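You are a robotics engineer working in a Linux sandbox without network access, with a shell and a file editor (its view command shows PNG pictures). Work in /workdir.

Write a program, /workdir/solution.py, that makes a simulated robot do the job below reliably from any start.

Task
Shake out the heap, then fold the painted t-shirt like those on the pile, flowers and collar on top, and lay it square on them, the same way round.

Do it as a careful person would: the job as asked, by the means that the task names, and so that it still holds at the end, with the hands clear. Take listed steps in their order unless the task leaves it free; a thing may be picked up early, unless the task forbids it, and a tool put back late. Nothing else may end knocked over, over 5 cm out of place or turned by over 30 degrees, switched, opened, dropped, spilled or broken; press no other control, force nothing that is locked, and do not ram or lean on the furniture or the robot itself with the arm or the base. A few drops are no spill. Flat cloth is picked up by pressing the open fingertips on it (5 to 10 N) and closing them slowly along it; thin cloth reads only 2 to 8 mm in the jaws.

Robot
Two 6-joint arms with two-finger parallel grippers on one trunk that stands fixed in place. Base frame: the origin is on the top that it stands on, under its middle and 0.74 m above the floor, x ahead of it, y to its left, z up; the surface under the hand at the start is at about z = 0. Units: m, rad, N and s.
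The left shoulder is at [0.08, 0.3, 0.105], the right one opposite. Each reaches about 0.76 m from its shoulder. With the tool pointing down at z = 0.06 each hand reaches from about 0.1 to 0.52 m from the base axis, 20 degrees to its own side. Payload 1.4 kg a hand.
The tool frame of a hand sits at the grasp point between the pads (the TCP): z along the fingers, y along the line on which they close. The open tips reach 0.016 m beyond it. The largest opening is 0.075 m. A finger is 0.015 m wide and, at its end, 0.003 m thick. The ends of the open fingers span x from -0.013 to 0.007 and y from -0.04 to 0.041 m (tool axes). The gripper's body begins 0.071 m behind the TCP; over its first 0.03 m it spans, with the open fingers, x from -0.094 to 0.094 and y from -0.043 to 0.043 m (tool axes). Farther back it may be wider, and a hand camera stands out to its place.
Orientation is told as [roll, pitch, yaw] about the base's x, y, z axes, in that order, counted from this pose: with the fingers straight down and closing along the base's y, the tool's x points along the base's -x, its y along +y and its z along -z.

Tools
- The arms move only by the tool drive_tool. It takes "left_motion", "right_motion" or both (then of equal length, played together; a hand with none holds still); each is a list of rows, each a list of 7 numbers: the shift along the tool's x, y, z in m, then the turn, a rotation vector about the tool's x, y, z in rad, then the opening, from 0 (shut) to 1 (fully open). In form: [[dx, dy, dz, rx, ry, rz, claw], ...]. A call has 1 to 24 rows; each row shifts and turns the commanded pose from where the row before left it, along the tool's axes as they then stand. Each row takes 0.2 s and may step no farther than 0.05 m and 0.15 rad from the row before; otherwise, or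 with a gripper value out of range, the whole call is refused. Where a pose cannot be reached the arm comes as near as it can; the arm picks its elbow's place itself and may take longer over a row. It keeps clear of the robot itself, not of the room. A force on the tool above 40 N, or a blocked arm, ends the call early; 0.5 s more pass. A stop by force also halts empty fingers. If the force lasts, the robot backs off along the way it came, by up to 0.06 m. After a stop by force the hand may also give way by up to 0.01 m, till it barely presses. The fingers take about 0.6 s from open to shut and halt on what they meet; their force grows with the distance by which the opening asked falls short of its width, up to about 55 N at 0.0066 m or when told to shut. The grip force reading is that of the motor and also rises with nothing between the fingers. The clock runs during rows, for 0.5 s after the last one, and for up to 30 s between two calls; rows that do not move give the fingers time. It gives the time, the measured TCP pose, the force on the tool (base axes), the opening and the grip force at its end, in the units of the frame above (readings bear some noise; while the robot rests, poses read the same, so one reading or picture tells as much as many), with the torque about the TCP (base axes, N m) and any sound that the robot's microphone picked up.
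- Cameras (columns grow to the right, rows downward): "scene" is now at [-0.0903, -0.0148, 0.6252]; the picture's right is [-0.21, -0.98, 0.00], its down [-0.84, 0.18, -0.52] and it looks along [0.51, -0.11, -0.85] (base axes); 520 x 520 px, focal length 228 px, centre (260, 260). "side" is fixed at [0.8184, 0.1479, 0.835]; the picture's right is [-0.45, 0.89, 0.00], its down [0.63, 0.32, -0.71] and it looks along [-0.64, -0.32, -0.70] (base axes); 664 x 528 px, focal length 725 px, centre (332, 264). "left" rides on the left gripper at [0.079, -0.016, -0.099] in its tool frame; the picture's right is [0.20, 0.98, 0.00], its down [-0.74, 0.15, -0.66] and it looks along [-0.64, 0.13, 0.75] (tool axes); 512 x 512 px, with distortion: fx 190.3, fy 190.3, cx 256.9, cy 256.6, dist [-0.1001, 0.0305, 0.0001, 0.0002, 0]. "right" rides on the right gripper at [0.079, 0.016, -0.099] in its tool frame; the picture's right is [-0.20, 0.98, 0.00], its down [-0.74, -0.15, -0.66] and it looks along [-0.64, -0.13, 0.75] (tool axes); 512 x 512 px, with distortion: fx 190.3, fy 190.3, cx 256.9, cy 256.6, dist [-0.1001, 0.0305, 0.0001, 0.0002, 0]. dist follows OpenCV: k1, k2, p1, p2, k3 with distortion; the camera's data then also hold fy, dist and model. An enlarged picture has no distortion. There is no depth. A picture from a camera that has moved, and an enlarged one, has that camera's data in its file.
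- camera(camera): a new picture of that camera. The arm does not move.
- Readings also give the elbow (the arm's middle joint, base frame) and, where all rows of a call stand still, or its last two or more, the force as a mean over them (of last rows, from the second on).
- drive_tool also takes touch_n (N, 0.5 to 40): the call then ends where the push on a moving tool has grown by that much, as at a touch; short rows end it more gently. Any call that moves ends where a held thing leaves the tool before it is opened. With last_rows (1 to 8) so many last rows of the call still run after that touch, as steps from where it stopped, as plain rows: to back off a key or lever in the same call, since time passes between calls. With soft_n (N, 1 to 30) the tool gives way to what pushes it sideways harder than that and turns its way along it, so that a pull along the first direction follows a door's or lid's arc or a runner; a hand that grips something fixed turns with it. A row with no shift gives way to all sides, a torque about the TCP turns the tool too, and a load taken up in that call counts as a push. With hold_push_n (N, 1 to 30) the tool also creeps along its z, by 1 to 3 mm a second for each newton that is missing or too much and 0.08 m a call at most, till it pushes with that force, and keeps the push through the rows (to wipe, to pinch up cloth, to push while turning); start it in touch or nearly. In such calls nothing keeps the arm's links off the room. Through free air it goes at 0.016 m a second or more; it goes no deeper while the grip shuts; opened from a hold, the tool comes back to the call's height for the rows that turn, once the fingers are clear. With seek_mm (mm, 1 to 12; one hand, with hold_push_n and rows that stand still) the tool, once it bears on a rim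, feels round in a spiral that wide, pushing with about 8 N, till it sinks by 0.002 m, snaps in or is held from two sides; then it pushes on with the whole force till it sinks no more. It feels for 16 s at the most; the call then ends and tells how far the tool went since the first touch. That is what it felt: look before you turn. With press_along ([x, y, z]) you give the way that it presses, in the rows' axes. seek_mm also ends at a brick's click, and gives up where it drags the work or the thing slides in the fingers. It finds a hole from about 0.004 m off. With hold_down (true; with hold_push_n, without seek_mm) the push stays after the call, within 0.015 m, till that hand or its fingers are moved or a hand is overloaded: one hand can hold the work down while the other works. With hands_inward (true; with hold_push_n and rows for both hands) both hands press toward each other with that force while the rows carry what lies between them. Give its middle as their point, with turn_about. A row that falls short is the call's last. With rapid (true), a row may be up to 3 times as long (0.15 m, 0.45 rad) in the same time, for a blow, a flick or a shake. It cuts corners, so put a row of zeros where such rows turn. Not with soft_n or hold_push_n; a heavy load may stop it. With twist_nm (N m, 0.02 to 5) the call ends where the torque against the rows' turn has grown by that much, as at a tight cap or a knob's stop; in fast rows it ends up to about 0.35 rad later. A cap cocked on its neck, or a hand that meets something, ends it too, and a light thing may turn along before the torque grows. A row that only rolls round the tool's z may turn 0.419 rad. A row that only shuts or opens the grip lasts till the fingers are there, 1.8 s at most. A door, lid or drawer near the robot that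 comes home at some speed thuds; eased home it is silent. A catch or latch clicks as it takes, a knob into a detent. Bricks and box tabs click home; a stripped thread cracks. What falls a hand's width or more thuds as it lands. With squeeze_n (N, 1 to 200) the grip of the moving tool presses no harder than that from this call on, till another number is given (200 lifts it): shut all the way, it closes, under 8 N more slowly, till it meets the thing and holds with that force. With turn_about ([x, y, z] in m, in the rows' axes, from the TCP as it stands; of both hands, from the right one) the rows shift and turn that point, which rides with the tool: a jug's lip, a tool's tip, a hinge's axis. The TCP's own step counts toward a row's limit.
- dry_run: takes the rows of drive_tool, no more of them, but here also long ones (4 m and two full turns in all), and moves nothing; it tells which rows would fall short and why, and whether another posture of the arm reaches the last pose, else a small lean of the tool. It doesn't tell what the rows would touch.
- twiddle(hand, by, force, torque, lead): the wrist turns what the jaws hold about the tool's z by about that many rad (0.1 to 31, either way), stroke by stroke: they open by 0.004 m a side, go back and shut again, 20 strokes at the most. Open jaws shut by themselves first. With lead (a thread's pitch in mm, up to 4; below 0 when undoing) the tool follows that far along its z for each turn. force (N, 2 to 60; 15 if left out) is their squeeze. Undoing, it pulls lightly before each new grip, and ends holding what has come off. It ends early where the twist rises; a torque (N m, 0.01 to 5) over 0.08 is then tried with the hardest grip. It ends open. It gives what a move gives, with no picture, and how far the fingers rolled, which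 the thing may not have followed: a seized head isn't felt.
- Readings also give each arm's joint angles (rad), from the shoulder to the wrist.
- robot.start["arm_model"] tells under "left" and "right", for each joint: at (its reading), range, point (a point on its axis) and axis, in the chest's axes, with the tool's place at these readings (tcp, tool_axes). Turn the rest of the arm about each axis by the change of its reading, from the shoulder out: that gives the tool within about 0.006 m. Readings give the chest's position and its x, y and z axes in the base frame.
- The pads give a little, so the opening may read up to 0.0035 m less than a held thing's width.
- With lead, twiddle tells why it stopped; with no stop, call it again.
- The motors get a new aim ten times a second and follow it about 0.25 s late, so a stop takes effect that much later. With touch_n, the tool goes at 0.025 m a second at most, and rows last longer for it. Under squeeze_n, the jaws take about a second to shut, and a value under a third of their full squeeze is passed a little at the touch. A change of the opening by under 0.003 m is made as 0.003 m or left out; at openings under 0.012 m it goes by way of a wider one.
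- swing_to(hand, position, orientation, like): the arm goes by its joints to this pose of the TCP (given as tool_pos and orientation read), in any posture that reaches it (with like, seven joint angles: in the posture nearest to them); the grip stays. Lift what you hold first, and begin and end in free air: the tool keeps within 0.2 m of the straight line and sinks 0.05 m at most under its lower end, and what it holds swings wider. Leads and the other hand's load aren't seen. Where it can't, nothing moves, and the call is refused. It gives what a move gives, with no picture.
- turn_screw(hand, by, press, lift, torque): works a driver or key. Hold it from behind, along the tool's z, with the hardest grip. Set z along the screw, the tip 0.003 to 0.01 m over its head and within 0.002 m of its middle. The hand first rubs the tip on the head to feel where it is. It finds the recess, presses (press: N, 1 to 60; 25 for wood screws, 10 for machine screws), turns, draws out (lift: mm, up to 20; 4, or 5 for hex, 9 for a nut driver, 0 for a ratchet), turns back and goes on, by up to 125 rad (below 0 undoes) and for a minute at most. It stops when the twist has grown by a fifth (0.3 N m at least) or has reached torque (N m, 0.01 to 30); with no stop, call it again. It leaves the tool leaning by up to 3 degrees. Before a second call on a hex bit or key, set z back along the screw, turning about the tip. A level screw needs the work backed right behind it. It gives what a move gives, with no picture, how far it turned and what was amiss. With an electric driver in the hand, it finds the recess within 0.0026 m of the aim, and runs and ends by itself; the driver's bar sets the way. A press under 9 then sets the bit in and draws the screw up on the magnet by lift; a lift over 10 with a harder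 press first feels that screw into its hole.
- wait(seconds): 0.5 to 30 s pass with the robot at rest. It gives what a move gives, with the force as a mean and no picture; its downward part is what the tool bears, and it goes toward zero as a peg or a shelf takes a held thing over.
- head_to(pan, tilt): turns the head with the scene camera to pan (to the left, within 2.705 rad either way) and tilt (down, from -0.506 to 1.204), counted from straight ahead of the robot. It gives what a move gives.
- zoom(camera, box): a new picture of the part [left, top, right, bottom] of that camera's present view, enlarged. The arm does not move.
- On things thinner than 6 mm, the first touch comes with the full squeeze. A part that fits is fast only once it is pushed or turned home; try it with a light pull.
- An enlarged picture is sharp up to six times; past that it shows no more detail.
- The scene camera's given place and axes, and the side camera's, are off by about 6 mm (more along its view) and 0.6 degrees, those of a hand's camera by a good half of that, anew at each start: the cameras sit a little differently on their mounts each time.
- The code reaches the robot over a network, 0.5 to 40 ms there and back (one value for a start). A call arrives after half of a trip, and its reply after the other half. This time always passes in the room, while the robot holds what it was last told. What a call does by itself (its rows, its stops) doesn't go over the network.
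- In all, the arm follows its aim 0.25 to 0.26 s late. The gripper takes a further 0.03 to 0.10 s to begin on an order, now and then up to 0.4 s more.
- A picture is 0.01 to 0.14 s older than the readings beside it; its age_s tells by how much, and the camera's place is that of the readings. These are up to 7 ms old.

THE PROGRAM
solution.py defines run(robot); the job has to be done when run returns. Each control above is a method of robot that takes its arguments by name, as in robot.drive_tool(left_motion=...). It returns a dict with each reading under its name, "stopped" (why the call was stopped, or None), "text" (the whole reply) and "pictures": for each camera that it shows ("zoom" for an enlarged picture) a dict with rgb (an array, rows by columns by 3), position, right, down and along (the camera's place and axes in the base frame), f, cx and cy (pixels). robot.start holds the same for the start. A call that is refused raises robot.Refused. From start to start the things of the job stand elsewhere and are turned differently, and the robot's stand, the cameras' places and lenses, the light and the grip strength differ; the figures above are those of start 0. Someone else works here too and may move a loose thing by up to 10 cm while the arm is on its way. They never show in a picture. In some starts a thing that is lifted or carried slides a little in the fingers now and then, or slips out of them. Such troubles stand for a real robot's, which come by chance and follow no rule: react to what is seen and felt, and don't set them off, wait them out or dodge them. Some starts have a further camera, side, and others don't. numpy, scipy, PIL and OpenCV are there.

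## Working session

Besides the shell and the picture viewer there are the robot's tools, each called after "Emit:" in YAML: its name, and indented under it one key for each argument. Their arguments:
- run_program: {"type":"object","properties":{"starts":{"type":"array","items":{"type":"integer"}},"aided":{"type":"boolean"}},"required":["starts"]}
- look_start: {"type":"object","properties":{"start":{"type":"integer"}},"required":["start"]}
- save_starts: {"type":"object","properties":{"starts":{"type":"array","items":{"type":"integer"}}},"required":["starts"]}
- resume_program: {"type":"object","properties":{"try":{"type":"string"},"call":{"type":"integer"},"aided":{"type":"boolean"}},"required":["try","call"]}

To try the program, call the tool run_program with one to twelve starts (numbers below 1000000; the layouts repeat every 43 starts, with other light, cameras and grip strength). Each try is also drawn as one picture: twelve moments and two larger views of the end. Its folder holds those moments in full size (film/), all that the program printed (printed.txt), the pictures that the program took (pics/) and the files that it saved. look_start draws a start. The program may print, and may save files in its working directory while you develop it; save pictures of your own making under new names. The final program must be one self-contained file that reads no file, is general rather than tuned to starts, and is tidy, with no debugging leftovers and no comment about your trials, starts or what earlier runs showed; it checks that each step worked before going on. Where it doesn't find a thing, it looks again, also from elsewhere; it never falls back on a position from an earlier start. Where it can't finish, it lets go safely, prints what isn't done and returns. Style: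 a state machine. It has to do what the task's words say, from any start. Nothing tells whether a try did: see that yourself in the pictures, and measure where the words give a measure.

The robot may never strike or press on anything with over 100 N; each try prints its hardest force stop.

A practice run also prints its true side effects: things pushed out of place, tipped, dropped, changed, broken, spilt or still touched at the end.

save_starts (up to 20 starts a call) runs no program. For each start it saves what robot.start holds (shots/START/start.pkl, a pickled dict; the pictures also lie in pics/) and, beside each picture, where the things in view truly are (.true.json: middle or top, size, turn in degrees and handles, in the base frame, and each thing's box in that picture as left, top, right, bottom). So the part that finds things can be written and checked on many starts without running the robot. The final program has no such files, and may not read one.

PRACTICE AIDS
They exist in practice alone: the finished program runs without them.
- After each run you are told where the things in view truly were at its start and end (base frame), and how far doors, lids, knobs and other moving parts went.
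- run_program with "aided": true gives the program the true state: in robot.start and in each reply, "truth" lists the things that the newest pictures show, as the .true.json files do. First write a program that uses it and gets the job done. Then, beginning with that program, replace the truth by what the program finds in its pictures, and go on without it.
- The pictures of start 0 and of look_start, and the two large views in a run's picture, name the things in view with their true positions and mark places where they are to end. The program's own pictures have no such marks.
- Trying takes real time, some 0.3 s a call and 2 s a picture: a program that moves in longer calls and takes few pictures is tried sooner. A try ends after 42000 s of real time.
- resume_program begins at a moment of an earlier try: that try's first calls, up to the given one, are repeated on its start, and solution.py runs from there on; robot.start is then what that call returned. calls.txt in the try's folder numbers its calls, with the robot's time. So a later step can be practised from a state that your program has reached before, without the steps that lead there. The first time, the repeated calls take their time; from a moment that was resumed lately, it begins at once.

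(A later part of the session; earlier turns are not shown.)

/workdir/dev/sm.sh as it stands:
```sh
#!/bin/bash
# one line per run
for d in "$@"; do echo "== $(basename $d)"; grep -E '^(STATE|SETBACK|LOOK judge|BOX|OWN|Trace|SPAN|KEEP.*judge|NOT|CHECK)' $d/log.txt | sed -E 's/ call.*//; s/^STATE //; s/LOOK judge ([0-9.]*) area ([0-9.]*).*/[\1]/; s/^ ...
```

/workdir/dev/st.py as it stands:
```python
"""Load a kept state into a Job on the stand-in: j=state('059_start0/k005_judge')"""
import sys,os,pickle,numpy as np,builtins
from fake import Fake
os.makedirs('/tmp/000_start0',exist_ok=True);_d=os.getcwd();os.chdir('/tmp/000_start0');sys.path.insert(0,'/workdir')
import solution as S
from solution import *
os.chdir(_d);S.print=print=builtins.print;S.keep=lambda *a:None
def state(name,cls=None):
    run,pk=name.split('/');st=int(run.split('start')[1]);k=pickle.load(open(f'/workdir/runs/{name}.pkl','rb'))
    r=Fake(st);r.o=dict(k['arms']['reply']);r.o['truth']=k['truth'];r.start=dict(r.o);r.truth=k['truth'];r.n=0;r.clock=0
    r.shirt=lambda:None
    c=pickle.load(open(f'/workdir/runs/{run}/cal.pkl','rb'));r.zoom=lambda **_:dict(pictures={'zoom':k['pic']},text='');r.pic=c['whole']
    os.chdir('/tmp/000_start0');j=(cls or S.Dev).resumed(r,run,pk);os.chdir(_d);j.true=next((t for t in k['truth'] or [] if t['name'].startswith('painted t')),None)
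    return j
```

```bash
cd /workdir/dev && cat p2.py
```

```text
# ------------------------------------------------------------------ vision

class Grid:
    """A view from straight above: rows run against x, columns against y."""

    def __init__(self, x_range, y_range, step):
        self.step = step
        self.corner = np.array([x_range[1], y_range[1]])
        rows, cols = np.mgrid[:round((x_range[1] - x_range[0]) / step), :round((y_range[1] - y_range[0]) / step)]
        self.xy = self.corner - step * np.stack([rows, cols], -1)
        self.shape = rows.shape

    def cell(self, xy):
        return (self.corner - np.asarray(xy)[..., :2]) / self.step

    def sample(self, image, xy):
        cell = np.moveaxis(self.cell(xy), -1, 0)
        flat = ndimage.map_coordinates(image.astype(np.float32, copy=False), cell.reshape(2, -1), order=1, mode="nearest")
        return flat.reshape(cell.shape[1:])

    def fill(self, polygon):
        mask = np.zeros(self.shape, np.uint8)
        cv2.fillPoly(mask, [np.round(self.cell(polygon)[:, ::-1] * 16).astype(np.int32)], 1, shift=4)
        return mask > 0

    def depth(self, mask):
        """Signed distance to the mask's rim, positive inside."""
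        inner, outer = (cv2.distanceTransform(m.astype(np.uint8), cv2.DIST_L2, 5) for m in (mask, ~mask))
        return np.where(mask, inner - 0.5, 0.5 - outer).clip(-1e3, 1e3) * np.float32(self.step)

    def outline(self, mask):
        """The largest outer contour, counterclockwise from above."""
        contours = cv2.findContours(mask.astype(np.uint8), cv2.RETR_EXTERNAL, cv2.CHAIN_APPROX_NONE)[0]
        return self.corner - self.step * max(contours, key=cv2.contourArea)[:, 0, ::-1]

    def area(self, mask):
        return mask.sum() * self.step ** 2


def camera_axes(picture):
    return np.array([picture["right"], picture["down"], picture["along"]]).T


def project(picture, points, error=np.zeros(6)):
    """Pixels of points; error is the turn and shift of the camera on its mount, in its own axes."""
    rays = ((points - picture["position"]) @ camera_axes(picture) - error[3:]) @ Rotation.from_rotvec(error[:3]).as_matrix()
    return rays[..., :2] / rays[..., 2:].clip(1e-3) * picture["f"] + [picture["cx"], picture["cy"]]


def top_view(picture, grid, z=0.0, error=np.zeros(6)):
    """The picture laid on a level plane, and where on that plane it shows anything."""
    pixels = project(picture, np.dstack([grid.xy, np.full(grid.shape, z)]), error).astype(np.float32)
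    height, width = picture["rgb"].shape[:2]
    seen = ((pixels > 0) & (pixels < [width - 1, height - 1])).all(-1)
    return cv2.remap(picture["rgb"], pixels, None, cv2.INTER_LINEAR, borderMode=cv2.BORDER_REPLICATE), seen


def hues(rgb, blur=1.0):
    """Blueness and greenness, which shade does not change."""
    red, green, blue = np.moveaxis(np.log(cv2.GaussianBlur(rgb.astype(np.float32), (0, 0), blur) + 8), -1, 0)
    return blue - red, green - (blue + red) / 2


def blobs(mask, least):
    """The connected parts of at least so many cells, the largest first."""
    count, labels, stats, _ = cv2.connectedComponentsWithStats(mask.astype(np.uint8))
    order = 1 + np.argsort(-stats[1:, cv2.CC_STAT_AREA])
    return [labels == i for i in order if stats[i, cv2.CC_STAT_AREA] >= least]


def morph(mask, operation, radius):
    kernel = cv2.getStructuringElement(cv2.MORPH_ELLIPSE, (2 * radius + 1, 2 * radius + 1))
    return cv2.morphologyEx(mask.astype(np.uint8), operation, kernel) > 0


def find_table(pictures):
    """The room around the table, and the blueness of the table top in this light; the later pictures count first."""
    grid = Grid((-0.8, 1.2), (-1.0, 1.0), 0.006)
    rgb, seen = top_view(pictures[0], grid)
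    for picture in pictures[1:]:
        more, shown = top_view(picture, grid)
        rgb[shown], seen = more[shown], seen | shown
    blue, green = hues(rgb, 1.5)
    x, y = np.moveaxis(grid.xy, -1, 0)
    near = seen & (np.abs(x - 0.08) < 0.1) & (np.abs(y) < 0.18) & (blue < np.median(blue[seen]) + 0.15)
    near &= rgb[..., 1] > 0.7 * np.median(rgb[..., 1][near])
    table_blue = np.median(blue[near])
    blue, green = blue - table_blue, green - np.median(green[near])
    lit = seen & (rgb[..., 1] > 0.6 * np.median(rgb[..., 1][near])) & (blue < 0.12)
    votes = np.where((blue > -0.09) & (green > -0.028), 1.0, -1.0)[lit][::3]
    points = grid.xy[lit][::3]

    def rectangle(angle):
        normals = np.array([heading(angle + k * np.pi / 2) for k in range(4)])
        spans, offsets, steps = points @ normals.T, np.full(4, 0.3), np.arange(0, 1.2, 0.005)
        for k in list(range(4)) * 2:
            within = (np.delete(spans - offsets, k, 1) < 0).all(1)
            gain = np.cumsum(np.histogram(spans[within, k], steps, weights=votes[within])[0])
            offsets[k] = steps[1 + np.argmax(gain)]
        return votes[(spans < offsets).all(1)].sum(), angle, normals, offsets

    rough = max(map(rectangle, np.radians(np.arange(0, 90, 5))), key=lambda r: r[0])[1]
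    normals, offsets = max(map(rectangle, rough + np.radians(np.arange(-3, 3.1, 0.5))), key=lambda r: r[0])[2:]
    beyond = grid.xy @ normals.T - offsets
    walled = np.zeros(4, bool)
    for k in range(4):
        strip = (beyond[..., k] > 0.02) & (beyond[..., k] < 0.1) & (np.delete(beyond, k, -1) < 0).all(-1)
        walled[k] = (blue[strip & seen] < -0.1).sum() <= 0.15 * (strip & seen).sum()
    return Room(normals, offsets, walled), table_blue


def find_fingertip(picture, tip, pointing):
    """The pixel where the shut fingers end, as a sharp dark wedge near the given point; None if unclear."""
    expected = project(picture, tip)
    way = unit(expected - project(picture, tip - 0.05 * pointing))
    millimetre = np.array([way, across(way)]) * 0.001 * picture["f"] / norm(tip - picture["position"])
    pixels = expected + np.moveaxis(np.mgrid[-50:50:0.5, -50:50:0.5], 0, -1) @ millimetre
    light = np.log(cv2.GaussianBlur(picture["rgb"].max(2).astype(np.float32), (0, 0), 1.5) + 8)
    light = cv2.remap(light, pixels.astype(np.float32), None, cv2.INTER_LINEAR, borderMode=cv2.BORDER_REPLICATE)

    def beside(ahead, aside):
        return light[44 + 2 * ahead:156 + 2 * ahead, 44 + 2 * aside:156 + 2 * aside]

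    inside = np.max([beside(-1, 0), beside(-3, -1), beside(-3, 1), beside(-6, 0), beside(-12, 0), beside(-20, 0)], 0)
    ahead = np.min([beside(2, 0), beside(2, -4), beside(2, 4), beside(6, 0)], 0)
    flanks = np.min([beside(-2, -10), beside(-2, 10), beside(-7, -14), beside(-7, 14)], 0)
    contrast = np.minimum(ahead, flanks + 0.1) - inside
    if contrast.max() < 0.22:
        return None
    row, col = 44 + np.array(np.unravel_index(contrast.argmax(), contrast.shape))
    slope = np.gradient(light[row - 8:row - 3].mean(0))
    edges = col - 24 + np.argmin(slope[col - 24:col]), col + np.argmax(slope[col:col + 24])
    return pixels[row, sum(edges) // 2] if 8 < edges[1] - edges[0] < 30 else None


class Eye:
    """The scene camera, which looks at the table through enlarged pictures."""
    GRID = Grid((-0.16, 0.86), (-0.62, 0.62), 0.002)

    def __init__(self, robot):
        self.robot = robot
        self.error = np.zeros(6)
        self.room, self.table_blue = find_table([self.face(pan) for pan in (-1.6, 1.6, 0.0)])

    @property
    def place(self):
        return self.whole["position"] + camera_axes(self.whole) @ self.error[3:]

    def face(self, pan=0.0, tilt=0.98):
        self.robot.head_to(pan=float(pan), tilt=tilt)
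        self.whole = self.robot.camera(camera="scene")["pictures"]["scene"]
        return self.whole

    def close_up(self, points):
        """An enlarged picture that holds all the points."""
        pixels = project(self.whole, np.asarray(points), self.error)
        size = np.array(self.whole["rgb"].shape[1::-1])
        half = np.minimum(np.ptp(pixels, axis=0).max() / 2 + 2, size / 2)
        middle = np.clip((pixels.min(0) + pixels.max(0)) / 2, half, size - half)
        box = [float(v) for v in (*(middle - half), *(middle + half))]
        return self.robot.zoom(camera="scene", box=box)["pictures"]["zoom"]

    def uncovered(self, points, balls, radii):
        """By what angle points stand clear of the balls in the picture."""
        rays, rims = points - self.whole["position"], balls - self.whole["position"]
        cosines = (rays / norm(rays)[..., None]) @ (rims / norm(rims)[:, None]).T
        return (np.arccos(cosines.clip(-1, 1)) - radii / norm(rims)).min(-1)

    def view(self, middle=(0.33, 0.0), radius=0.5):
        ring = [at(np.asarray(middle) + radius * heading(a), 0) for a in np.arange(12) * np.pi / 6]
        return View(self, self.close_up(ring))

    def sees_flowers(self, points):
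        """Whether there is yellow paint about the points."""
        picture = self.close_up(points)
        columns, rows = project(picture, points, self.error).T
        blue, green = (ndimage.map_coordinates(hue, [rows, columns], order=1) for hue in hues(picture["rgb"]))
        blue -= self.table_blue
        return np.mean((blue < -0.25) & (green > 0.08)) > 0.01 and np.mean(blue > 0.47) > 0.3

    def onto_table(self, points):
        """Where raised points seem to lie on the table."""
        return (self.place + (points - self.place) * self.place[2] / (self.place[2] - points[..., 2:]))[..., :2]

    def at_height(self, xy, z):
        """Where things at a height are that seem to lie on the table at xy."""
        return self.place[:2] + (xy - self.place[:2]) * (1 - z / self.place[2])


class View:
    """One picture laid on the table, split into cloth and painted flowers."""

    def __init__(self, eye, picture):
        self.grid, self.picture = eye.GRID, picture
        self.rgb, self.seen = top_view(picture, self.grid, 0.0, eye.error)
        blue, green = hues(self.rgb, 0.7)
        blue -= eye.table_blue
        cloth = morph(self.seen & (blue > 0.47), cv2.MORPH_OPEN, 1)
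        self.yellow = self.seen & (blue < -0.25) & (green > 0.08) & morph(cloth, cv2.MORPH_DILATE, 6)
        self.cloth = ndimage.binary_fill_holes(morph(cloth | self.yellow, cv2.MORPH_CLOSE, 2))


class Pile:
    """The folded shirts: a box whose own y axis points to the collar."""
    HEIGHT = 0.042

    def __init__(self, eye, view):
        self.eye = eye
        fits = []
        for part in blobs(view.cloth, 5000):
            flowers = eye.at_height(view.grid.xy[part & view.yellow], self.HEIGHT)
            if len(flowers) > 100:
                fits.append((*self.fit(view.grid, part), flowers))
        if not fits or min(fit[0] for fit in fits) > 0.007:
            raise Setback("the pile is not to be seen")
        _, (x, y, angle, width, length), flowers = min(fits, key=lambda fit: fit[0])
        if width > length:
            angle, width, length = angle + np.pi / 2, length, width
        self.angle = angle + np.pi * ((flowers.mean(0) - [x, y]) @ across(heading(angle)) > 0)
        self.middle, self.size = [x, y] + 0.004 * self.axes[:, 1], np.array([width + 0.008, length + 0.018])
        self.flowers, self.covered = (flowers[::len(flowers) // 80] - self.middle) @ self.axes, False

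    @property
    def axes(self):
        return turn(2, self.angle)[:2, :2]

    def shadow(self, x, y, angle, width, length, heights=(0.025, 0.038)):
        """Where the box's eight corners seem to lie on the table."""
        corners = np.array([[1, 1], [-1, 1], [-1, -1], [1, -1]]) * [width / 2, length / 2] @ turn(2, angle)[:2, :2].T + [x, y]
        return np.vstack([self.eye.onto_table(at(corners, z)) for z in heights])

    def fit(self, grid, part):
        rim = grid.outline(part)[::3]
        (x, y), (width, length), degrees = cv2.minAreaRect(self.eye.at_height(rim, self.HEIGHT / 2).astype(np.float32))

        def misfit(box):
            ways = np.array([heading(box[2] + k * np.pi / 2) for k in range(4)])
            return (rim @ ways.T - (self.shadow(*box) @ ways.T).max(0)).max(1)

        box = least_squares(misfit, [x, y, np.radians(degrees), width, length], loss="cauchy", f_scale=0.002, max_nfev=25).x
        return np.abs(misfit(box)).mean(), box

    def follow(self, view):
        """Find the pile again by its flowers, in case it has been moved, and note whether they are covered."""
        yellow = cv2.GaussianBlur(view.yellow.astype(np.float32), (0, 0), 1.0)

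        def shown(poses):
            flowers = poses[:, None, :2] + spun(self.flowers, poses[:, 2:])
            return view.grid.sample(yellow, self.eye.onto_table(at(flowers, self.HEIGHT))).mean(1)

        pose = np.r_[self.middle, self.angle]
        searches = [np.mgrid[-0.009:0.01:0.0015, -0.009:0.01:0.0015, -0.1:0.11:0.025]]
        if shown(pose[None])[0] < 0.55 and view.cloth[self.mask(view.grid, -0.015)].mean() < 0.98:
            searches.insert(0, np.mgrid[-0.128:0.13:0.008, -0.128:0.13:0.008, -0.6:0.61:0.15])
        for steps in searches:
            poses = pose + steps.reshape(3, -1).T
            shares = shown(poses)
            pose = poses[shares.argmax()]
        if shares.max() > 0.6:
            self.middle, self.angle = pose[:2], pose[2]
        self.covered = shares.max() < 0.3

    def mask(self, grid, margin=0.007):
        points = self.shadow(*self.middle, self.angle, *(self.size + 2 * margin), (0.0, 0.036))
        return grid.fill(cv2.convexHull(points.astype(np.float32))[:, 0])

    def points(self):
        """Points all over the top of the pile with one more shirt on it."""
        return at(self.middle + np.mgrid[-0.6:0.61:0.1, -0.6:0.61:0.1].reshape(2, -1).T * self.size @ self.axes.T, 0.05)

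    def distance(self, xy):
        """How far points lie from the pile; below zero on it."""
        return (np.abs((np.asarray(xy)[..., :2] - self.middle) @ self.axes) - self.size / 2).max(-1)

    def clearance(self, points):
        """How far points are from the pile with one more shirt on it."""
        return np.hypot(self.distance(points).clip(0), (points[..., 2] - self.HEIGHT - 0.025).clip(0))


class Gauge:
    """Measures cloth on the pile by matching pictures from three places of the head; the bare pile sets their errors."""
    GRID = Grid((-0.18, 0.18), (-0.18, 0.18), 0.00125)

    def __init__(self, eye, pile):
        self.eye, self.pile = eye, pile
        self.pan = bearing(pile.middle - [-0.16, 0.0])
        pictures, cells, _ = self.pictures()
        top = (np.abs(self.GRID.xy) < [0.075, 0.095]).all(-1)
        self.errors = [eye.error]
        for picture in pictures[1:]:
            def misfit(turns, blur):
                error = eye.error + np.r_[0.01 * (turns - 1), 0, 0, 0]
                return self.texture(self.light(picture, cells, error) - self.light(pictures[0], cells, eye.error), blur)[top]

            turns = np.ones(3)
            for blur in (8, 4, 2):
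                turns = least_squares(misfit, turns, diff_step=0.03, max_nfev=8, args=(blur,)).x
            self.errors.append(eye.error + np.r_[0.01 * (turns - 1), 0, 0, 0])

    def pictures(self):
        """The three pictures, the grid's cells on top of the pile, and where the first picture is taken from."""
        pile, pictures, places = self.pile, [], []
        for pan, tilt in ((0.0, 0.25), (-0.8, 0.9), (0.8, 0.9)):
            self.eye.face(self.pan + pan, tilt)
            pictures.append(self.eye.close_up(at(pile.middle + 0.19 * heading(np.arange(8) * np.pi / 4), pile.HEIGHT)))
            places.append(self.eye.place)
        self.eye.face()
        return pictures, at(pile.middle + self.GRID.xy @ pile.axes.T, pile.HEIGHT), places[0]

    @staticmethod
    def colours(picture, points, error):
        return cv2.remap(picture["rgb"], project(picture, points, error).astype(np.float32), None, cv2.INTER_LINEAR, borderMode=cv2.BORDER_REPLICATE)

    def light(self, *view):
        return np.log(self.colours(*view).sum(2, dtype=np.float32) + 24)

    @staticmethod
    def texture(light, blur):
        return cv2.GaussianBlur(light, (0, 0), blur) - cv2.GaussianBlur(light, (0, 0), 4 * blur)

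    def measure(self):
        """Points of the cloth on the pile or sticking out from it, in the pile's frame, and which of them are yellow.

        The far flank cannot be seen, and is taken to fill half of the space hidden behind the top.
        """
        pictures, cells, place = self.pictures()

        def raised(z):
            return place + (cells - place) * (place[2] - z) / (place[2] - self.pile.HEIGHT)

        heights, matches = np.arange(0, 0.125, 0.0025), []
        for z in heights:
            textures = [self.texture(self.light(picture, raised(z), error), 0.8) for picture, error in zip(pictures, self.errors)]
            a, b, c = (each / np.sqrt(cv2.GaussianBlur(each ** 2, (0, 0), 2) + 1e-5) for each in textures)
            matches.append(cv2.GaussianBlur(a * b + b * c + c * a, (0, 0), 3))
        points = raised(ndimage.median_filter(heights[np.argmax(matches, 0)], 5)[..., None])
        blue, green = hues(self.colours(pictures[0], cells, self.errors[0]), 0.7)
        blue -= self.eye.table_blue
        cloth = ndimage.binary_fill_holes(morph(blue > 0.47, cv2.MORPH_OPEN, 1))
        cloth &= (points[..., 2] > self.pile.HEIGHT + 0.005) | (self.pile.distance(points) > 0.012)
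        cloth &= (np.max(matches, 0) > 1.0) | (self.pile.distance(points) < 0)
        sunk = [raised(points[..., 2:] - share * (points[..., 2:] - self.pile.HEIGHT).clip(0))[cloth] for share in (0, 0.15, 0.3, 0.45)]
        points, yellow = np.vstack(sunk), ((blue < -0.25) & (green > 0.08))[cloth]
        return at((points[:, :2] - self.pile.middle) @ self.pile.axes, points[:, 2]), np.pad(yellow, (0, 3 * len(yellow)))


class Verdict:
    """The cloth on the pile as the gauge has measured it: what keeps it from being neat, and where it can be taken."""
    GRID = Grid((-0.25, 0.25), (-0.25, 0.25), 0.0025)
    SIDES = heading(np.arange(4) * np.pi / 2)
    ENDS = (0.045, -0.075)

    def __init__(self, pile, points, yellow):
        grid = self.GRID
        cells = tuple(np.round(grid.cell(points)).astype(int).clip(0, grid.shape[0] - 1).T)
        mask = np.zeros(grid.shape, bool)
        mask[cells] = True
        parts = blobs(morph(morph(mask, cv2.MORPH_CLOSE, 2), cv2.MORPH_OPEN, 3), 1200)
        if not parts:
            raise Setback("the shirt is not on the pile")
        self.pile, self.rim, own = pile, grid.outline(parts[0]), parts[0][cells]
        self.points, flowers = points[own], points[own & yellow, :2]
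        reaches = self.rim @ self.SIDES.T
        outer = (reaches - np.percentile(reaches, 90, axis=0)).argmax(1)
        edges = np.array([np.median(reaches[outer == k, k]) for k in range(4)])
        self.offsets = edges - np.tile(pile.size, 2) / 2
        self.bulges = reaches.max(0) - edges
        self.fill = grid.area(parts[0]) / np.prod(edges[:2] + edges[2:])
        self.top = np.percentile(self.points[:, 2], 98)
        bands = [self.rim[np.abs(self.rim[:, 1] - y) < 0.025, 0] for y in self.ENDS]
        self.flanks = np.array([np.percentile(band, [25, 75]) if len(band) else (0, 0) for band in bands])
        self.flowers = np.abs(flowers.mean(0) - pile.flowers.mean(0)).max() if len(flowers) > 300 else np.inf
        self.measures = {"its edges are not on those of the pile": np.abs(self.offsets).max() / 0.02,
                         "it is not of the pile's size": np.abs(self.offsets[:2] + self.offsets[2:]).max() / 0.022,
                         "a part of it sticks out": self.bulges.max() / 0.016,
                         "it is not square": (1 - self.fill) / 0.1,
                         "it is not smooth": (self.top - pile.HEIGHT) / 0.055,
                         "its flowers do not show as on the pile": self.flowers / 0.04}

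    def flaws(self):
        return [flaw for flaw, measure in self.measures.items() if not measure <= 1]

    def remedy(self):
        """Where to pinch an end of the shirt that lies off to one side, and the shift that puts it right; None if that is no help."""
        end = np.abs(self.flanks.mean(1)).argmax()
        error = self.flanks[end].mean()
        if not 0.01 < abs(error) < 0.07 or self.flowers > 0.07:
            return None
        x = self.flanks[end, int(error < 0)] + 0.022 * np.sign(error)
        return at(self.pile.middle + self.pile.axes @ [x, self.ENDS[end]], self.pile.HEIGHT + 0.004), at(-error * self.pile.axes[:, 0], 0)

    def holds(self):
        """Points on the cloth near its corners, with the way inward at each."""
        middle, pile = self.points[:, :2].mean(0), self.pile
        for way in heading(np.pi / 4 + np.arange(8) * np.pi / 4):
            tip = self.rim[(self.rim @ way).argmax()]
            inward = unit(middle - tip)
            point = tip + 0.035 * inward
            xy = pile.middle + pile.axes @ point
            if not -0.015 < pile.distance(xy) < 0.025:
                yield at(xy, (pile.HEIGHT + 0.004) * (pile.distance(xy) < 0)), pile.axes @ inward


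class Lie:
    """How the shirt lies: its flat pattern, placed on the table and folded over along one line at most.

    The pattern's x runs across the shirt and its y from the hem up to the collar.
    """
    SPOTS = {"nape": (0.0, -0.015), "neck": (0.054, 0.0), "shoulder": (0.145, -0.032), "cuff": (0.25, -0.1),
             "undercuff": (0.2, -0.185), "armpit": (0.16, -0.165), "hem": (0.16, -0.43)}
    INWARD = {"shoulder": (-0.44, -0.9), "cuff": (-0.96, -0.27), "hem": (-0.71, 0.71)}
    OUTLINE = np.array([*SPOTS.values(), *[(-x, y) for x, y in SPOTS.values()][:0:-1]])
    GRID = Grid((-0.5, 0.5), (-0.7, 0.3), 0.004)
    DEPTH = GRID.depth(GRID.fill(OUTLINE)) - 0.002
    RIM = GRID.outline(DEPTH > 0)[::6]

    def __init__(self, sight):
        grid, rim, corners = sight.grid, sight.rim, sight.corners
        self.rim = sight.edge[np.linspace(0, len(sight.edge) - 1, 90).astype(int)]
        self.grid, self.depth = grid, grid.depth(sight.mask | sight.hidden)
        hull = cv2.approxPolyDP(cv2.convexHull(rim.astype(np.float32)), 0.008, True)[:, 0]
        edges = np.roll(hull, -1, 0) - hull
        lines = [(bearing(-across(e)), (rim @ unit(-across(e))).max() - 0.004) for e in edges[np.argsort(-norm(edges))[:4]]]
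        guesses = []
        for point, inward, _ in corners[:6]:
            for i in (3, 4, 6, -3, -4, -6):
                before, tip, after = self.OUTLINE[[i - 1, i, i + 1]]
                angle = bearing(inward) - bearing(unit(before - tip) + unit(after - tip))
                guesses += [(*(point - spun(tip, angle)), angle, *line) for line in [(0.0, 2.0), *lines]]
        fits = np.array(guesses or [(*rim[0], 0.0, 0.0, 2.0)])
        for count in (len(fits), len(fits), 60, 60, 20, 20, 20, 8, 8, 8, 8, 8):
            gaps = self.gaps(fits[:count, None] + 0.003 * np.eye(6, 5, -1))
            slopes = (gaps[:, 1:] - gaps[:, :1]) / 0.003
            weighted = slopes / (1 + (gaps[:, :1] / (0.03 if count > 20 else 0.008)) ** 2)
            fits = fits[:count] - np.linalg.solve(weighted @ slopes.swapaxes(1, 2) + np.diag([0.3, 0.3, 0.02, 0.02, 0.3]),
                                                  weighted @ gaps[:, 0, :, None])[..., 0]
            misfits = np.abs(self.gaps(fits)).clip(0, 0.04).mean(-1)
            fits = fits[np.argsort(misfits)]
        self.fit, self.misfit = fits[0], misfits.min()

    @staticmethod
    def beyond(fit, xy):
        """How far points of the table lie beyond the fold, and their mirror images."""
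        normal = heading(fit[..., 3:4])
        over = (xy * normal).sum(-1) - fit[..., 4:5]
        return over, xy - 2 * over[..., None] * normal

    @classmethod
    def placed(cls, fit, points):
        """Where points of the pattern lie on the table."""
        xy = spun(points, fit[..., 2:3]) + fit[..., None, :2]
        over, mirrored = cls.beyond(fit, xy)
        return np.where(over[..., None] > 0, mirrored, xy)

    @classmethod
    def within(cls, fit, xy):
        """How deep points of the table lie in the unfolded pattern."""
        return cls.GRID.sample(cls.DEPTH, spun(xy - fit[..., None, :2], -fit[..., 2:3]))

    def gaps(self, fit):
        """How far the seen outline is from the model's, and the model's rim outside the seen cloth."""
        over, mirrored = self.beyond(fit, self.rim)
        inside = np.minimum(np.maximum(self.within(fit, self.rim), self.within(fit, mirrored)), -over)
        return np.concatenate([inside, self.grid.sample(self.depth, self.placed(fit, self.RIM)).clip(None, 0)], -1)

    def unfolded(self, point):
        return spun(point, self.fit[2]) + self.fit[:2]

    def turned_over(self, point):
        return self.beyond(self.fit, self.unfolded(point)[None])[0][0] > 0

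    def lies_free(self, point):
        """Whether a point of the pattern has no other layer over or under it."""
        over, mirrored = self.beyond(self.fit, self.unfolded(point)[None])
        return abs(over[0]) < 0.05 or self.within(self.fit, mirrored)[0] < -0.012

    def side_fold(self):
        """The side (1 or -1) that is folded over about as far as on the pile, or None."""
        normal = heading(self.fit[3] - self.fit[2])
        offset = self.fit[4] - heading(self.fit[3]) @ self.fit[:2]
        if abs(normal[0]) < 0.9:
            return None
        places = (offset - normal[1] * np.array([0.0, -0.43])) / normal[0]
        return np.sign(places[0]) if np.abs(np.abs(places) - 0.092).max() < 0.03 else None
```

```bash
cd /workdir/dev && cat p1.py; cat t39.py; cat hook.py
```

```text
"""Shake out a t-shirt, fold it like those on the pile and lay it on them."""
from collections import namedtuple
from contextlib import suppress

import cv2
import numpy as np
from scipy import ndimage
from scipy.optimize import least_squares
from scipy.spatial.distance import cdist
from scipy.spatial.transform import Rotation

HANDS = ("left", "right")
OTHER = {"left": "right", "right": "left"}
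SIDE = {"left": 1.0, "right": -1.0}
UP = np.array([0.0, 0.0, 1.0])


class Setback(Exception):
    """A step did not work; the state machine looks again and decides anew."""


# ---------------------------------------------------------------- geometry

def unit(v):
    return np.asarray(v, float) / max(np.linalg.norm(v), 1e-9)


def norm(v):
    return np.linalg.norm(v, axis=-1)


def across(v):
    return np.stack([-v[..., 1], v[..., 0]], -1)


def heading(angle):
    return np.stack([np.cos(angle), np.sin(angle)], -1)


def bearing(v):
    return np.arctan2(v[..., 1], v[..., 0])


def spun(v, angle):
    return v * np.cos(angle)[..., None] + across(v) * np.sin(angle)[..., None]


def wrap(angle):
    return (angle + np.pi) % (2 * np.pi) - np.pi


def at(xy, z):
    xy = np.asarray(xy, float)
    return np.stack(np.broadcast_arrays(xy[..., 0], xy[..., 1], z), -1)


def turn(axis, angle):
    """Rotation matrices about the x (0), y (1) or z (2) axis."""
    angle = np.asarray(angle, float)
    i, j = (axis + 1) % 3, (axis + 2) % 3
    m = np.zeros(angle.shape + (3, 3))
    m[..., axis, axis] = 1
    m[..., i, i] = m[..., j, j] = np.cos(angle)
    m[..., j, i] = np.sin(angle)
    m[..., i, j] = -np.sin(angle)
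    return m


def rotvec(start, end):
    return Rotation.from_matrix(start.T @ end).as_rotvec()


# -------------------------------------------------------------- kinematics
# Poses are those of the point between the fingertips.

DOWN = np.diag([-1.0, 1.0, -1.0])
BASE = {"left": np.array([0.06, 0.3]), "right": np.array([0.06, -0.3])}
SHOULDER = (0.02, 0.105)
UPPER_ARM, FOREARM, FOREARM_BEND, WRIST = 0.264, 0.2522, 0.2402, 0.074
TIP = np.array([0.002, 0.0, 0.016])
WRIST_TO_TIP = np.array([0.044, 0.0, 0.1663]) + TIP
JOINT_LOW = np.array([-2.5, -1.536, 0.5, -1.536, -1.536, -2.059])
JOINT_HIGH = np.array([2.5, 2.059, 3.054, 1.536, 1.536, 2.059])
STIFFNESS = np.array([80.0, 80.0, 80.0, 10.0, 10.0, 10.0])
OPENING = 0.075


def inverse(hand, point, axes):
    """Joint angles for one pose or a stack of them; a straight elbow if too far."""
    wrist = point - axes @ WRIST_TO_TIP
    dx, dy = wrist[..., 0] - BASE[hand][0], wrist[..., 1] - BASE[hand][1]
    swing = np.arctan2(dy, dx)
    m = turn(2, -swing) @ axes
    pitch = (np.arctan2(m[..., 0, 2], m[..., 2, 2]) + 1.2) % (2 * np.pi) - 1.2
    out = np.hypot(dx, dy) - SHOULDER[0] - WRIST * np.sin(pitch)
    up = wrist[..., 2] - SHOULDER[1] - WRIST * np.cos(pitch)
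    bend = np.arccos(np.clip((out ** 2 + up ** 2 - UPPER_ARM ** 2 - FOREARM ** 2)
                             / (2 * UPPER_ARM * FOREARM), -1, 1))
    shoulder = np.arctan2(out, up) - np.arctan2(FOREARM * np.sin(bend), UPPER_ARM + FOREARM * np.cos(bend))
    elbow = bend + FOREARM_BEND
    return np.stack([swing, shoulder, elbow, pitch - shoulder - elbow,
                     -np.arcsin(np.clip(m[..., 1, 2], -1, 1)),
                     np.arctan2(m[..., 1, 0], m[..., 1, 1])], -1)


# Balls wrap each arm from foot to wrist and then the hand: motor, plate, camera stalk, camera, fingers and tips.
HAND = np.array([(-0.046, 0.0, -0.135, 0.036), *[(x, y, -0.092, 0.028) for x in (-0.075, -0.018) for y in (-0.025, 0.025)],
                 (0.035, -0.011, -0.128, 0.016), (0.085, -0.017, -0.125, 0.019), (-0.017, 0.0, -0.056, 0.037), (0.0, 0.0, -0.006, 0.012)])
BALLS = np.r_[0.095, 0.046, 0.035, 0.065, 0.05, 0.05, 0.04, 0.05, 0.038, 0.04, HAND[:, 3]]
# The robot keeps its elbows a little farther from the other arm than from anything else.
BERTHS = BALLS + np.pad([0.006, 0.012], (3, len(BALLS) - 5))
# The camera's pole and the plates that the arms stand on.
TRUNK = np.array([(0.0, 0.0, 0.02, 0.085), (-0.01, 0.0, 0.08, 0.065), (-0.025, 0.0, 0.16, 0.055), (-0.04, 0.0, 0.24, 0.04),
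                  (-0.055, 0.0, 0.32, 0.035), (0.065, 0.225, 0.0, 0.07), (0.065, -0.225, 0.0, 0.07)])


def forward(hand, q):
    """Fingertip point, tool axes and the middles of the balls that wrap the arm from foot to tip."""
    swing = q[..., 0]

    def link(length, angle):
        return length * np.stack([np.sin(angle) * np.cos(swing), np.sin(angle) * np.sin(swing), np.cos(angle)], -1)

    fore = q[..., 1] + q[..., 2]
    pitch = fore + q[..., 3]
    axes = turn(2, swing) @ turn(1, pitch) @ turn(0, q[..., 4]) @ turn(2, q[..., 5])
    shoulder = at(BASE[hand], SHOULDER[1]) + link(SHOULDER[0], np.pi / 2 + 0 * swing)
    elbow = shoulder + link(UPPER_ARM, q[..., 1])
    hump = elbow + link(0.04, fore - np.pi / 2)
    end = elbow + link(FOREARM, fore - FOREARM_BEND)
    wrist = end + link(WRIST, pitch)
    tip = wrist + axes @ WRIST_TO_TIP
    balls = [at(BASE[hand], 0.02) + 0 * tip, shoulder, (2 * shoulder + elbow) / 3, (shoulder + 2 * elbow) / 3,
             hump, (2 * hump + end) / 3, (hump + 2 * end) / 3, end, wrist, wrist + link(0.06, pitch - np.pi / 2)]
    return tip, axes, np.concatenate([np.stack(balls, -2), tip[..., None, :] + HAND[:, :3] * [1, SIDE[hand], 1] @ axes.swapaxes(-1, -2)], -2)


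def gap(these, their_radii, those, radii):
    """The least gap between two sets of balls."""
    squares = (these ** 2).sum(-1)[..., None] + (those ** 2).sum(-1)[..., None, :] - 2 * these @ those.swapaxes(-1, -2)
    return (np.sqrt(np.abs(squares)) - (their_radii[:, None] + radii)).min((-1, -2))


def apart(left, right):
    """The least gap between the two arms in these poses."""
    balls = [forward(hand, inverse(hand, *pose))[2] for hand, pose in zip(HANDS, (left, right))]
    return gap(balls[0], BERTHS, balls[1], BERTHS)


def crowding(left, right):
    """Zero where the two arms keep well clear of each other, else a measure of how near they come."""
    return 1.5 * (0.026 - apart(left, right)).clip(0)


class Room:
    """The table top as four edges, and the walls that stand along some of them."""
    SHELF_DEPTH, SHELF_HEIGHT = 0.115, 0.435

    def __init__(self, normals, offsets, walled):
        self.normals, self.offsets, self.walled = normals, offsets, walled
        self.hemmed_in = {hand: self.from_walls(BASE[hand]) < 0.25 for hand in HANDS}
        self.pile = None

    def from_walls(self, xy):
        return (self.offsets - xy @ self.normals.T)[..., self.walled].min(-1, initial=1.0)

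    def inside(self, xy):
        """How far points lie inside the table's edges."""
        return (self.offsets - np.asarray(xy)[..., :2] @ self.normals.T).min(-1)

    def clearance(self, balls):
        """The least gap between the arm and a wall, or a shelf that the wall may carry."""
        apart = self.offsets[self.walled] - balls[..., 4:, :2] @ self.normals[self.walled].T
        beside, below = apart - self.SHELF_DEPTH, self.SHELF_HEIGHT - balls[..., 4:, 2:]
        shelf = np.where((beside > 0) & (below > 0), np.hypot(beside, below), np.maximum(beside, below))
        return (np.minimum(apart - 0.02, shelf) - BALLS[4:, None]).min((-1, -2), initial=1.0)

    def fault(self, hand, point, axes):
        """Zero where the arm can take a pose in safety, else a measure of what is amiss."""
        q = inverse(hand, point, axes)
        tip, _, balls = forward(hand, q)
        limits = np.maximum(JOINT_LOW + 0.05 - q, q - JOINT_HIGH + 0.05).clip(0).sum(-1)
        limits += self.hemmed_in[hand] * (-q[..., 1]).clip(0)
        low = (BALLS[4:-1] - 0.005 + np.minimum(point[..., 2:], 0) - balls[..., 4:-1, 2]).clip(0).max(-1)
        if self.pile:
            low += (BALLS[7:-2] - self.pile.clearance(balls[..., 7:-2, :])).clip(0).max(-1)
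        own = np.minimum(gap(balls[..., 7:, :], BALLS[7:], balls[..., :4, :], BALLS[:4]) - 0.02,
                         gap(balls[..., 4:, :], BALLS[4:], TRUNK[:, :3], TRUNK[:, 3]) - 0.005)
        outward = point[..., :2] - BASE[hand]
        folded = (0.07 - ((balls[..., 8, :2] - BASE[hand]) * outward).sum(-1) / (norm(outward) + 1e-6)).clip(0)
        return (folded + 0.3 * limits + (norm(tip - point) - 1e-4).clip(0) + low
                + 2 * (0.02 - self.clearance(balls)).clip(0) + (-own).clip(0) + (0.13 - norm(outward)).clip(0))

    def lean(self, hand, point, angles):
        """The attitude leant in or out as little as lets the arm reach the point, and the fault left."""
        angles = np.clip(angles, [-1.2, -1.3, -1.9], [2.2, 1.3, 1.9])
        if self.fault(hand, point, tool_axes(hand, point, angles)) == 0:
            return angles, 0.0
        options = np.tile(angles, (90, 1))
        options[:, 0] = np.linspace(-0.8, 2.0, 90)
        faults = self.fault(hand, point, tool_axes(hand, point, options))
        best = np.argmin(faults * 200 + np.abs(options[:, 0] - angles[0]))
        return options[best], faults[best]

    def lean_along(self, hand, points, angles):
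        """The attitudes along a way, leant smoothly in or out where reach and walls demand it."""
        if self.fault(hand, points, tool_axes(hand, points, angles))[1:].max() < 1e-3:
            return angles
        leans = np.arange(-20, 21) * 0.04
        options = angles[:, None] + leans[:, None] * [1, 0, 0]
        costs = 200 * self.fault(hand, points[:, None], tool_axes(hand, points[:, None], options)) + np.abs(leans)
        costs[0, leans != 0] = np.inf
        costs[-1] *= 20
        change = np.abs(leans[:, None] - leans)
        change = np.where(change < 0.13, 10 * change ** 2, np.inf)
        for i in range(1, len(costs)):
            costs[i] += (costs[i - 1] + change).min(1)
        picks = [costs[-1].argmin()]
        for row in costs[-2::-1]:
            picks.append((row + change[picks[-1]]).argmin())
        return options[np.arange(len(points)), picks[::-1]]


def tool_axes(hand, point, angles):
    """Tool axes from an attitude: outward tilt, sideways tilt and roll in the arm's own plane."""
    angles = np.asarray(angles, float)
    return (turn(2, bearing(np.asarray(point)[..., :2] - BASE[hand])) @ turn(1, np.pi - angles[..., 0])
            @ turn(0, angles[..., 1]) @ turn(2, angles[..., 2]))


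def attitude(hand, point, axes):
    m = turn(2, -bearing(np.asarray(point)[..., :2] - BASE[hand])) @ axes
    return np.stack([np.arctan2(m[..., 0, 2], -m[..., 2, 2]), -np.arcsin(np.clip(m[..., 1, 2], -1, 1)),
                     np.arctan2(m[..., 1, 0], m[..., 1, 1])], -1)


class Reach:
    """A table of how hard it is for each hand to bring its fingertips to a point."""
    LOW, STEP, SHAPE = np.array([-0.06, -0.57, 0.0]), np.array([0.025, 0.025, 0.06]), (33, 47, 12)

    def __init__(self, room):
        points = self.LOW + self.STEP * np.moveaxis(np.indices(self.SHAPE), 0, -1)
        self.costs = {}
        for hand in HANDS:
            costs = np.full(self.SHAPE, 10.0)
            for tilt in np.arange(-0.64, 1.9, 0.08):
                axes = tool_axes(hand, points, [tilt, 0, 0])
                awkward = 1.5 * (abs(tilt) - 0.3 - 4 * points[..., 2]).clip(0)
                hopeful = (costs > awkward) & (inverse(hand, points, axes)[..., 3] < JOINT_HIGH[3])
                faults = room.fault(hand, points[hopeful], axes[hopeful])
                costs[hopeful] = np.minimum(costs[hopeful], awkward[hopeful] + 100 * faults)
            self.costs[hand] = costs

    def cost(self, hand, points):
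        cells = np.moveaxis((points - self.LOW) / self.STEP, -1, 0)
        return ndimage.map_coordinates(self.costs[hand], cells.reshape(3, -1), order=1, cval=10).reshape(cells.shape[1:])
"""dry-run states from kept looks: t39.py name..."""
from st import *
import traceback
Arms.play=S._play
for n in sys.argv[1:]:
    j=state(n);print('=====',n);f=j.judge
    try:
        for i in range(3):
            j.state=f.__name__;print('STATE',j.state);f=f()
            if i==0: print('misfit',round(j.lie.misfit*1000,1))
            if f.__name__ in('judge','inspect'): break
    except Setback as e: print('SETBACK',e)


# ================================================================ development hooks
import builtins, os, re, time, pickle
np.set_printoptions(precision=3, suppress=True, linewidth=220)
_log = open('log.txt', 'w', buffering=1)
def print(*a, **k): builtins.print(*a, file=_log, **k)
START = int(re.findall(r'start(\d+)', os.getcwd())[-1])
class Spy:
    def __init__(s, robot):
        s._r = robot; s.start = robot.start; s.Refused = robot.Refused; s.n = 0; s.clock = 0; s.truth = robot.start.get('truth'); s.t0 = time.time()
    def __getattr__(s, name):
        def call(**k):
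            t = time.time(); out = getattr(s._r, name)(**k); s.n += 1
            if out.get('truth'): s.truth = out['truth']
            if 'clock' in out:
                extra = [l for l in out['text'].split('\n') if not l.startswith(('left_', 'right_', 'chest', 'clock', 'head', 'stops so')) and 'joints allow' not in l]
                hs = [h for h in HANDS if h + '_motion' in k]
                print(f'  [{s.n} {name} wall {time.time()-t:.0f} dt {out["clock"]-s.clock:.1f} t {out["clock"]}]', *[f'{h[0].upper()} {out[h+"_tool_pos"]} F{out[h+"_wrist_force"]} w {out[h+"_grip_width"]}' for h in hs], *(['!!', extra] if extra else []))
                s.clock = out['clock']
            return out
        return call
    def shirt(s):
        return next((t for t in s.truth or [] if t['name'].startswith('painted t')), None)
_count = [0]
def keep(name, im, obj=None):
    _count[0] += 1
    f = f'k{_count[0]:03d}_{name}'
    print('KEEP', f, obj['n'] if obj else '')
    cv2.imwrite(f + '.jpg', im[..., ::-1], [cv2.IMWRITE_JPEG_QUALITY, 92])
    if obj: pickle.dump(obj, open(f + '.pkl', 'wb'))
```

```bash
cd /workdir/dev && ./sm.sh ../runs/089_start*; ls ../runs/089_start3; nproc
```

```text
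== 089_start0
survey [] k1@77 take_corner shake_out lay_across sp0.439 [10.6] k3@100 take_corner shake_out lay_across sp0.5 [1.9] k5@122 spread sp0.387 [3.2] k6@134 spread sp0.4 [1.7] k7@147 fold_side [5.1] k8@156 BOX [ 0.283 -0.008] 16.0 [0.193 0.426 0.952 0.002] fold_half [] k10@166 BOX [ 0.332 -0.173] -162.0 [0.199 0.23  0.929 0.003] stack inspect OWN corners [[-77, -113, 54], [109, -94, 43], [119, 81, 42], [-85, 99, 54]] neck [7, 103, 43] hem,cuffs [[-40, 52, 50], [41, 77, 49], [79, 37, 60], [-58, 38, 55]] top 0.082 est [-2, 10, 0] CHECK off [ 33. -10. -19.   5.] bulge [15.  5. 10.  3.] [ 1.7  0.7  0.9 -0.2  0.7  0.4] REDO take_off shake_out lay_across sp0.484 [6.0] k15@211 spread rehang take_corner shake_out lay_across sp0.441 [13.1] k17@233 take_corner shake_out lay_across sp0.471 [] k19@255 
== 089_start10
survey [] k1@69 take_corner shake_out lay_across sp0.42 [12.8] k3@91 take_corner shake_out lay_across sp0.416 [8.4] k5@113 take_corner shake_out lay_across sp0.477 SETBACK a hand fell short recover SETBACK a hand fell short recover SETBACK a hand fell short recover SETBACK a hand fell short recover SETBACK a hand fell short recover SETBACK a hand fell short recover SETBACK a hand fell short recover SETBACK a hand fell short 
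== 089_start11
survey [] k1@74 take_corner shake_out lay_across sp0.462 [4.3] k3@97 spread rehang lay_across sp0.5 [3.5] k4@111 spread sp0.371 [6.1] k5@124 spread rehang take_corner shake_out lay_across sp0.491 [7.2] k7@146 spread rehang take_corner shake_out lay_across sp0.5 [3.3] k9@168 spread rehang SETBACK a hand holds no cloth recover [3.8] k10@175 spread rehang SETBACK a hand holds no cloth recover [4.0] k11@182 spread rehang SETBACK a hand holds no cloth recover [4.2] k12@189 spread sp0.388 [13.9] k13@202 take_corner shake_out lay_across sp0.466 [6.0] k15@224 spread sp0.393 [4.6] k16@235 
== 089_start12
survey [] k1@73 take_corner shake_out lay_across sp0.425 [2.8] k3@96 spread sp0.4 [4.0] k4@109 fold_side [6.0] k5@118 BOX [0.277 0.049] 29.0 [0.185 0.423 0.912 0.002] fold_half [] k7@129 BOX [ 0.372 -0.114] -129.0 [0.17  0.198 0.922 0.014] take_corner shake_out SETBACK the shirt's tail is out of reach recover [] k10@142 take_corner shake_out SETBACK the shirt's tail is out of reach recover [] k12@154 take_corner shake_out lay_across sp0.472 [4.9] k14@177 spread rehang take_corner shake_out lay_across sp0.486 [16.3] k16@199 take_corner shake_out lay_across sp0.488 [5.5] k18@221 spread rehang take_corner shake_out lay_across sp0.491 [3.1] k20@243 
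== 089_start14
survey [] k1@69 take_corner shake_out lay_across sp0.478 [8.6] k3@91 take_corner shake_out lay_across sp0.419 [9.7] k5@113 take_corner shake_out lay_across sp0.447 [13.8] k7@135 take_corner shake_out lay_across sp0.426 [4.6] k9@158 spread rehang lay_across sp0.5 [5.4] k10@172 spread sp0.397 [1.6] k11@185 fold_side [5.4] k12@194 BOX [0.282 0.055] 30.0 [0.188 0.423 0.946 0.001] fold_half [] k14@204 BOX [ 0.377 -0.105] -145.0 [0.194 0.236 0.86  0.007] stack inspect OWN corners [[-85, -122, 53], [99, -112, 51], [86, 99, 60], [-101, 65, 56]] neck [-19, 89, 43] hem,cuffs [[-56, 61, 53], [9, 64, 51], [18, 24, 60], [-73, -33, 68]] top 0.086 est [-12, -7, 0] CHECK off [ 26. -13.  -7.  -3.] bulge [47.  7.  8.  5.] [ 1.3  0.9  3.  -0.5  0.9  0.2] REDO take_off SETBACK a hand holds no cloth recover [] k18@234 
== 089_start18
survey [] k1@77 take_corner shake_out lay_across sp0.4 [8.7] k3@99 take_corner shake_out lay_across sp0.5 [1.7] k5@121 spread sp0.419 [2.9] k6@133 spread sp0.4 [1.4] k7@146 fold_side [5.8] k8@155 BOX [ 0.263 -0.048] 13.0 [0.185 0.425 0.956 0.002] fold_half [] k10@166 BOX [ 0.29  -0.219] -154.0 [0.191 0.204 0.938 0.012] take_corner shake_out lay_across sp0.33 [11.0] k13@188 take_corner shake_out lay_across sp0.5 [1.7] k15@211 spread sp0.397 [4.9] k16@222 spread sp0.4 [1.2] k17@234 spread sp0.4 [1.3] k18@247 
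== 089_start19
survey [] k1@77 take_corner shake_out SETBACK the shirt's tail is out of reach recover [] k3@89 take_corner shake_out lay_across sp0.5 [3.1] k5@112 spread rehang lay_across sp0.5 [4.4] k6@126 spread sp0.406 [2.0] k7@139 spread sp0.396 [1.4] k8@152 fold_side [5.4] k9@161 BOX [ 0.28  -0.011] 17.0 [0.187 0.427 0.951 0.002] fold_half [] k11@172 BOX [ 0.324 -0.167] -162.0 [0.189 0.219 0.92  0.019] stack inspect OWN corners [[-83, -102, 59], [97, -136, 60], [148, 32, 33], [-34, 91, 67]] neck [65, 72, 44] hem,cuffs [[4, 34, 64], [77, 57, 47], [92, -15, 53], [-77, 30, 57]] top 0.079 est [14, -10, 0] CHECK off [ 27. -16.  -0.  -6.] bulge [ 8.  7. 20.  3.] [ 1.4  1.2  1.2 -0.   0.7  0.7] REDO take_off shake_out lay_across sp0.476 [3.6] k16@217 spread rehang take_corner shake_out lay_across sp0.5 [2.1] k18@239 
== 089_start2
survey [] k1@81 take_corner shake_out lay_across sp0.472 [4.7] k3@103 spread sp0.393 [1.9] k4@116 fold_side [5.2] k5@125 BOX [ 0.271 -0.024] 23.0 [0.188 0.424 0.958 0.002] fold_half SETBACK the arms have no clear way recover SETBACK the arms have no clear way recover SETBACK the arms have no clear way recover SETBACK the arms have no clear way recover SETBACK the arms have no clear way recover SETBACK the arms have no clear way recover SETBACK the arms have no clear way recover SETBACK the arms have no clear way 
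== 089_start21
survey [] k1@77 take_corner shake_out lay_across sp0.261 [13.0] k3@97 take_corner shake_out lay_across sp0.439 [8.2] k5@119 spread rehang lay_across sp0.415 [9.6] k6@134 spread rehang take_corner shake_out lay_across sp0.485 [3.1] k8@156 spread rehang lay_across sp0.5 [3.9] k9@170 spread sp0.4 [5.9] k10@182 spread sp0.42 [1.4] k11@196 spread sp0.415 [1.9] k12@209 spread sp0.419 [1.9] k13@223 fold_side [5.7] k14@232 BOX [0.303 0.02 ] 20.0 [0.192 0.427 0.914 0.013] fold_half [] k16@243 BOX [ 0.365 -0.147] -153.0 [0.178 0.207 0.944 0.01 ] stack inspect OWN corners [[82, -120, 55], [136, 43, 39], [-54, 84, 61], [-88, -107, 55]] neck [51, 75, 54] hem,cuffs [[-2, 60, 50], [63, 70, 48], [74, 3, 67], [-67, 30, 60]] top 0.087 est [-8, -6, 0] CHECK off [ 37. -24. -22.  -8.] bulge [24. 14. 10. 10.] [ 1.9  1.5  1.5 -0.1  0.8  1.2] REDO take_off shake_out SETBACK the shirt's tail is out of reach recover [] k21@277 
== 089_start23
survey [] k1@77 take_corner shake_out lay_across sp0.464 [3.1] k3@99 spread rehang lay_across sp0.5 [3.4] k4@113 spread sp0.386 [1.6] k5@125 spread sp0.366 [1.7] k6@138 fold_side [5.0] k7@147 BOX [0.265 0.003] 6.0 [0.187 0.42  0.951 0.002] fold_half [] k9@157 BOX [ 0.28  -0.146] -182.0 [0.196 0.192 0.944 0.019] take_corner shake_out lay_across sp0.347 [9.4] k12@179 take_corner shake_out lay_across sp0.5 SETBACK stopped in row 6 (right hand): the arm was blocked (forearm on something outside); the commanded pose is now the measured one recover [3.7] k14@202 spread rehang take_corner shake_out lay_across sp0.5 SETBACK stopped in row 6 (right hand): the arm was blocked (upper arm on something outside); the commanded pose is now the measured one recover [4.5] k16@225 spread sp0.163 [5.9] k17@238 
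== 089_start3
survey [] k1@73 take_corner shake_out lay_across sp0.465 [9.4] k3@95 take_corner shake_out lay_across sp0.484 [1.7] k5@117 spread rehang SETBACK a hand fell short recover [1.7] k6@122 spread rehang SETBACK a hand fell short recover [1.7] k7@126 spread rehang SETBACK a hand fell short recover [1.7] k8@130 spread take_corner shake_out lay_across sp0.5 [3.5] k10@152 spread sp0.38 [1.7] k11@165 fold_side [5.5] k12@174 BOX [0.297 0.025] 21.0 [0.182 0.423 0.942 0.002] fold_half [] k14@185 BOX [ 0.365 -0.152] -154.0 [0.183 0.205 0.917 0.004] stack SETBACK there is no way onto the pile recover [] k16@187 BOX [ 0.365 -0.152] -154.0 [0.184 0.205 0.918 0.004] stack SETBACK there is no way onto the pile recover [] k18@189 BOX [ 0.365 -0.152] -154.0 [0.184 0.205 0.918 0.004] stack SETBACK there is no way onto the pile recover [] k20@191 BOX [ 0.365 -0.152] -154.0 [0.184 0.206 0.918 0.004] take_corner shake_out lay_across sp0.283 [13.3] k23@212 take_corner shake_out lay_across sp0.5 [2.3] k25@234 
== 089_start4
survey [] k1@73 take_corner shake_out lay_across sp0.322 [12.8] k3@94 take_corner shake_out lay_across sp0.5 [3.5] k5@116 spread sp0.335 [6.2] k6@127 spread sp0.414 [7.8] k7@140 spread rehang take_corner shake_out lay_across sp0.499 [9.5] k9@163 take_corner shake_out lay_across sp0.5 [2.3] k11@185 spread rehang take_corner shake_out lay_across sp0.5 [3.5] k13@207 spread rehang take_corner shake_out lay_across sp0.48 [10.3] k15@230 
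cal.pkl
calls.txt
film.png
k001_judge.jpg
k001_judge.pkl
k002_shake_out.jpg
k002_shake_out.pkl
k003_judge.jpg
k003_judge.pkl
k004_shake_out.jpg
k004_shake_out.pkl
k005_judge.jpg
k005_judge.pkl
k006_judge.jpg
k006_judge.pkl
k007_judge.jpg
k007_judge.pkl
k008_judge.jpg
k008_judge.pkl
k009_shake_out.jpg
k009_shake_out.pkl
k010_judge.jpg
k010_judge.pkl
k011_judge.jpg
k011_judge.pkl
k012_judge.jpg
k012_judge.pkl
k013_top.jpg
k014_judge.jpg
k014_judge.pkl
k015_top.jpg
k016_judge.jpg
k016_judge.pkl
k017_top.jpg
k018_judge.jpg
k018_judge.pkl
k019_top.jpg
k020_judge.jpg
k020_judge.pkl
k021_top.jpg
k022_shake_out.jpg
k022_shake_out.pkl
k023_judge.jpg
k023_judge.pkl
k024_shake_out.jpg
k024_shake_out.pkl
k025_judge.jpg
k025_judge.pkl
log.txt
printed.txt
solution.py
2
```

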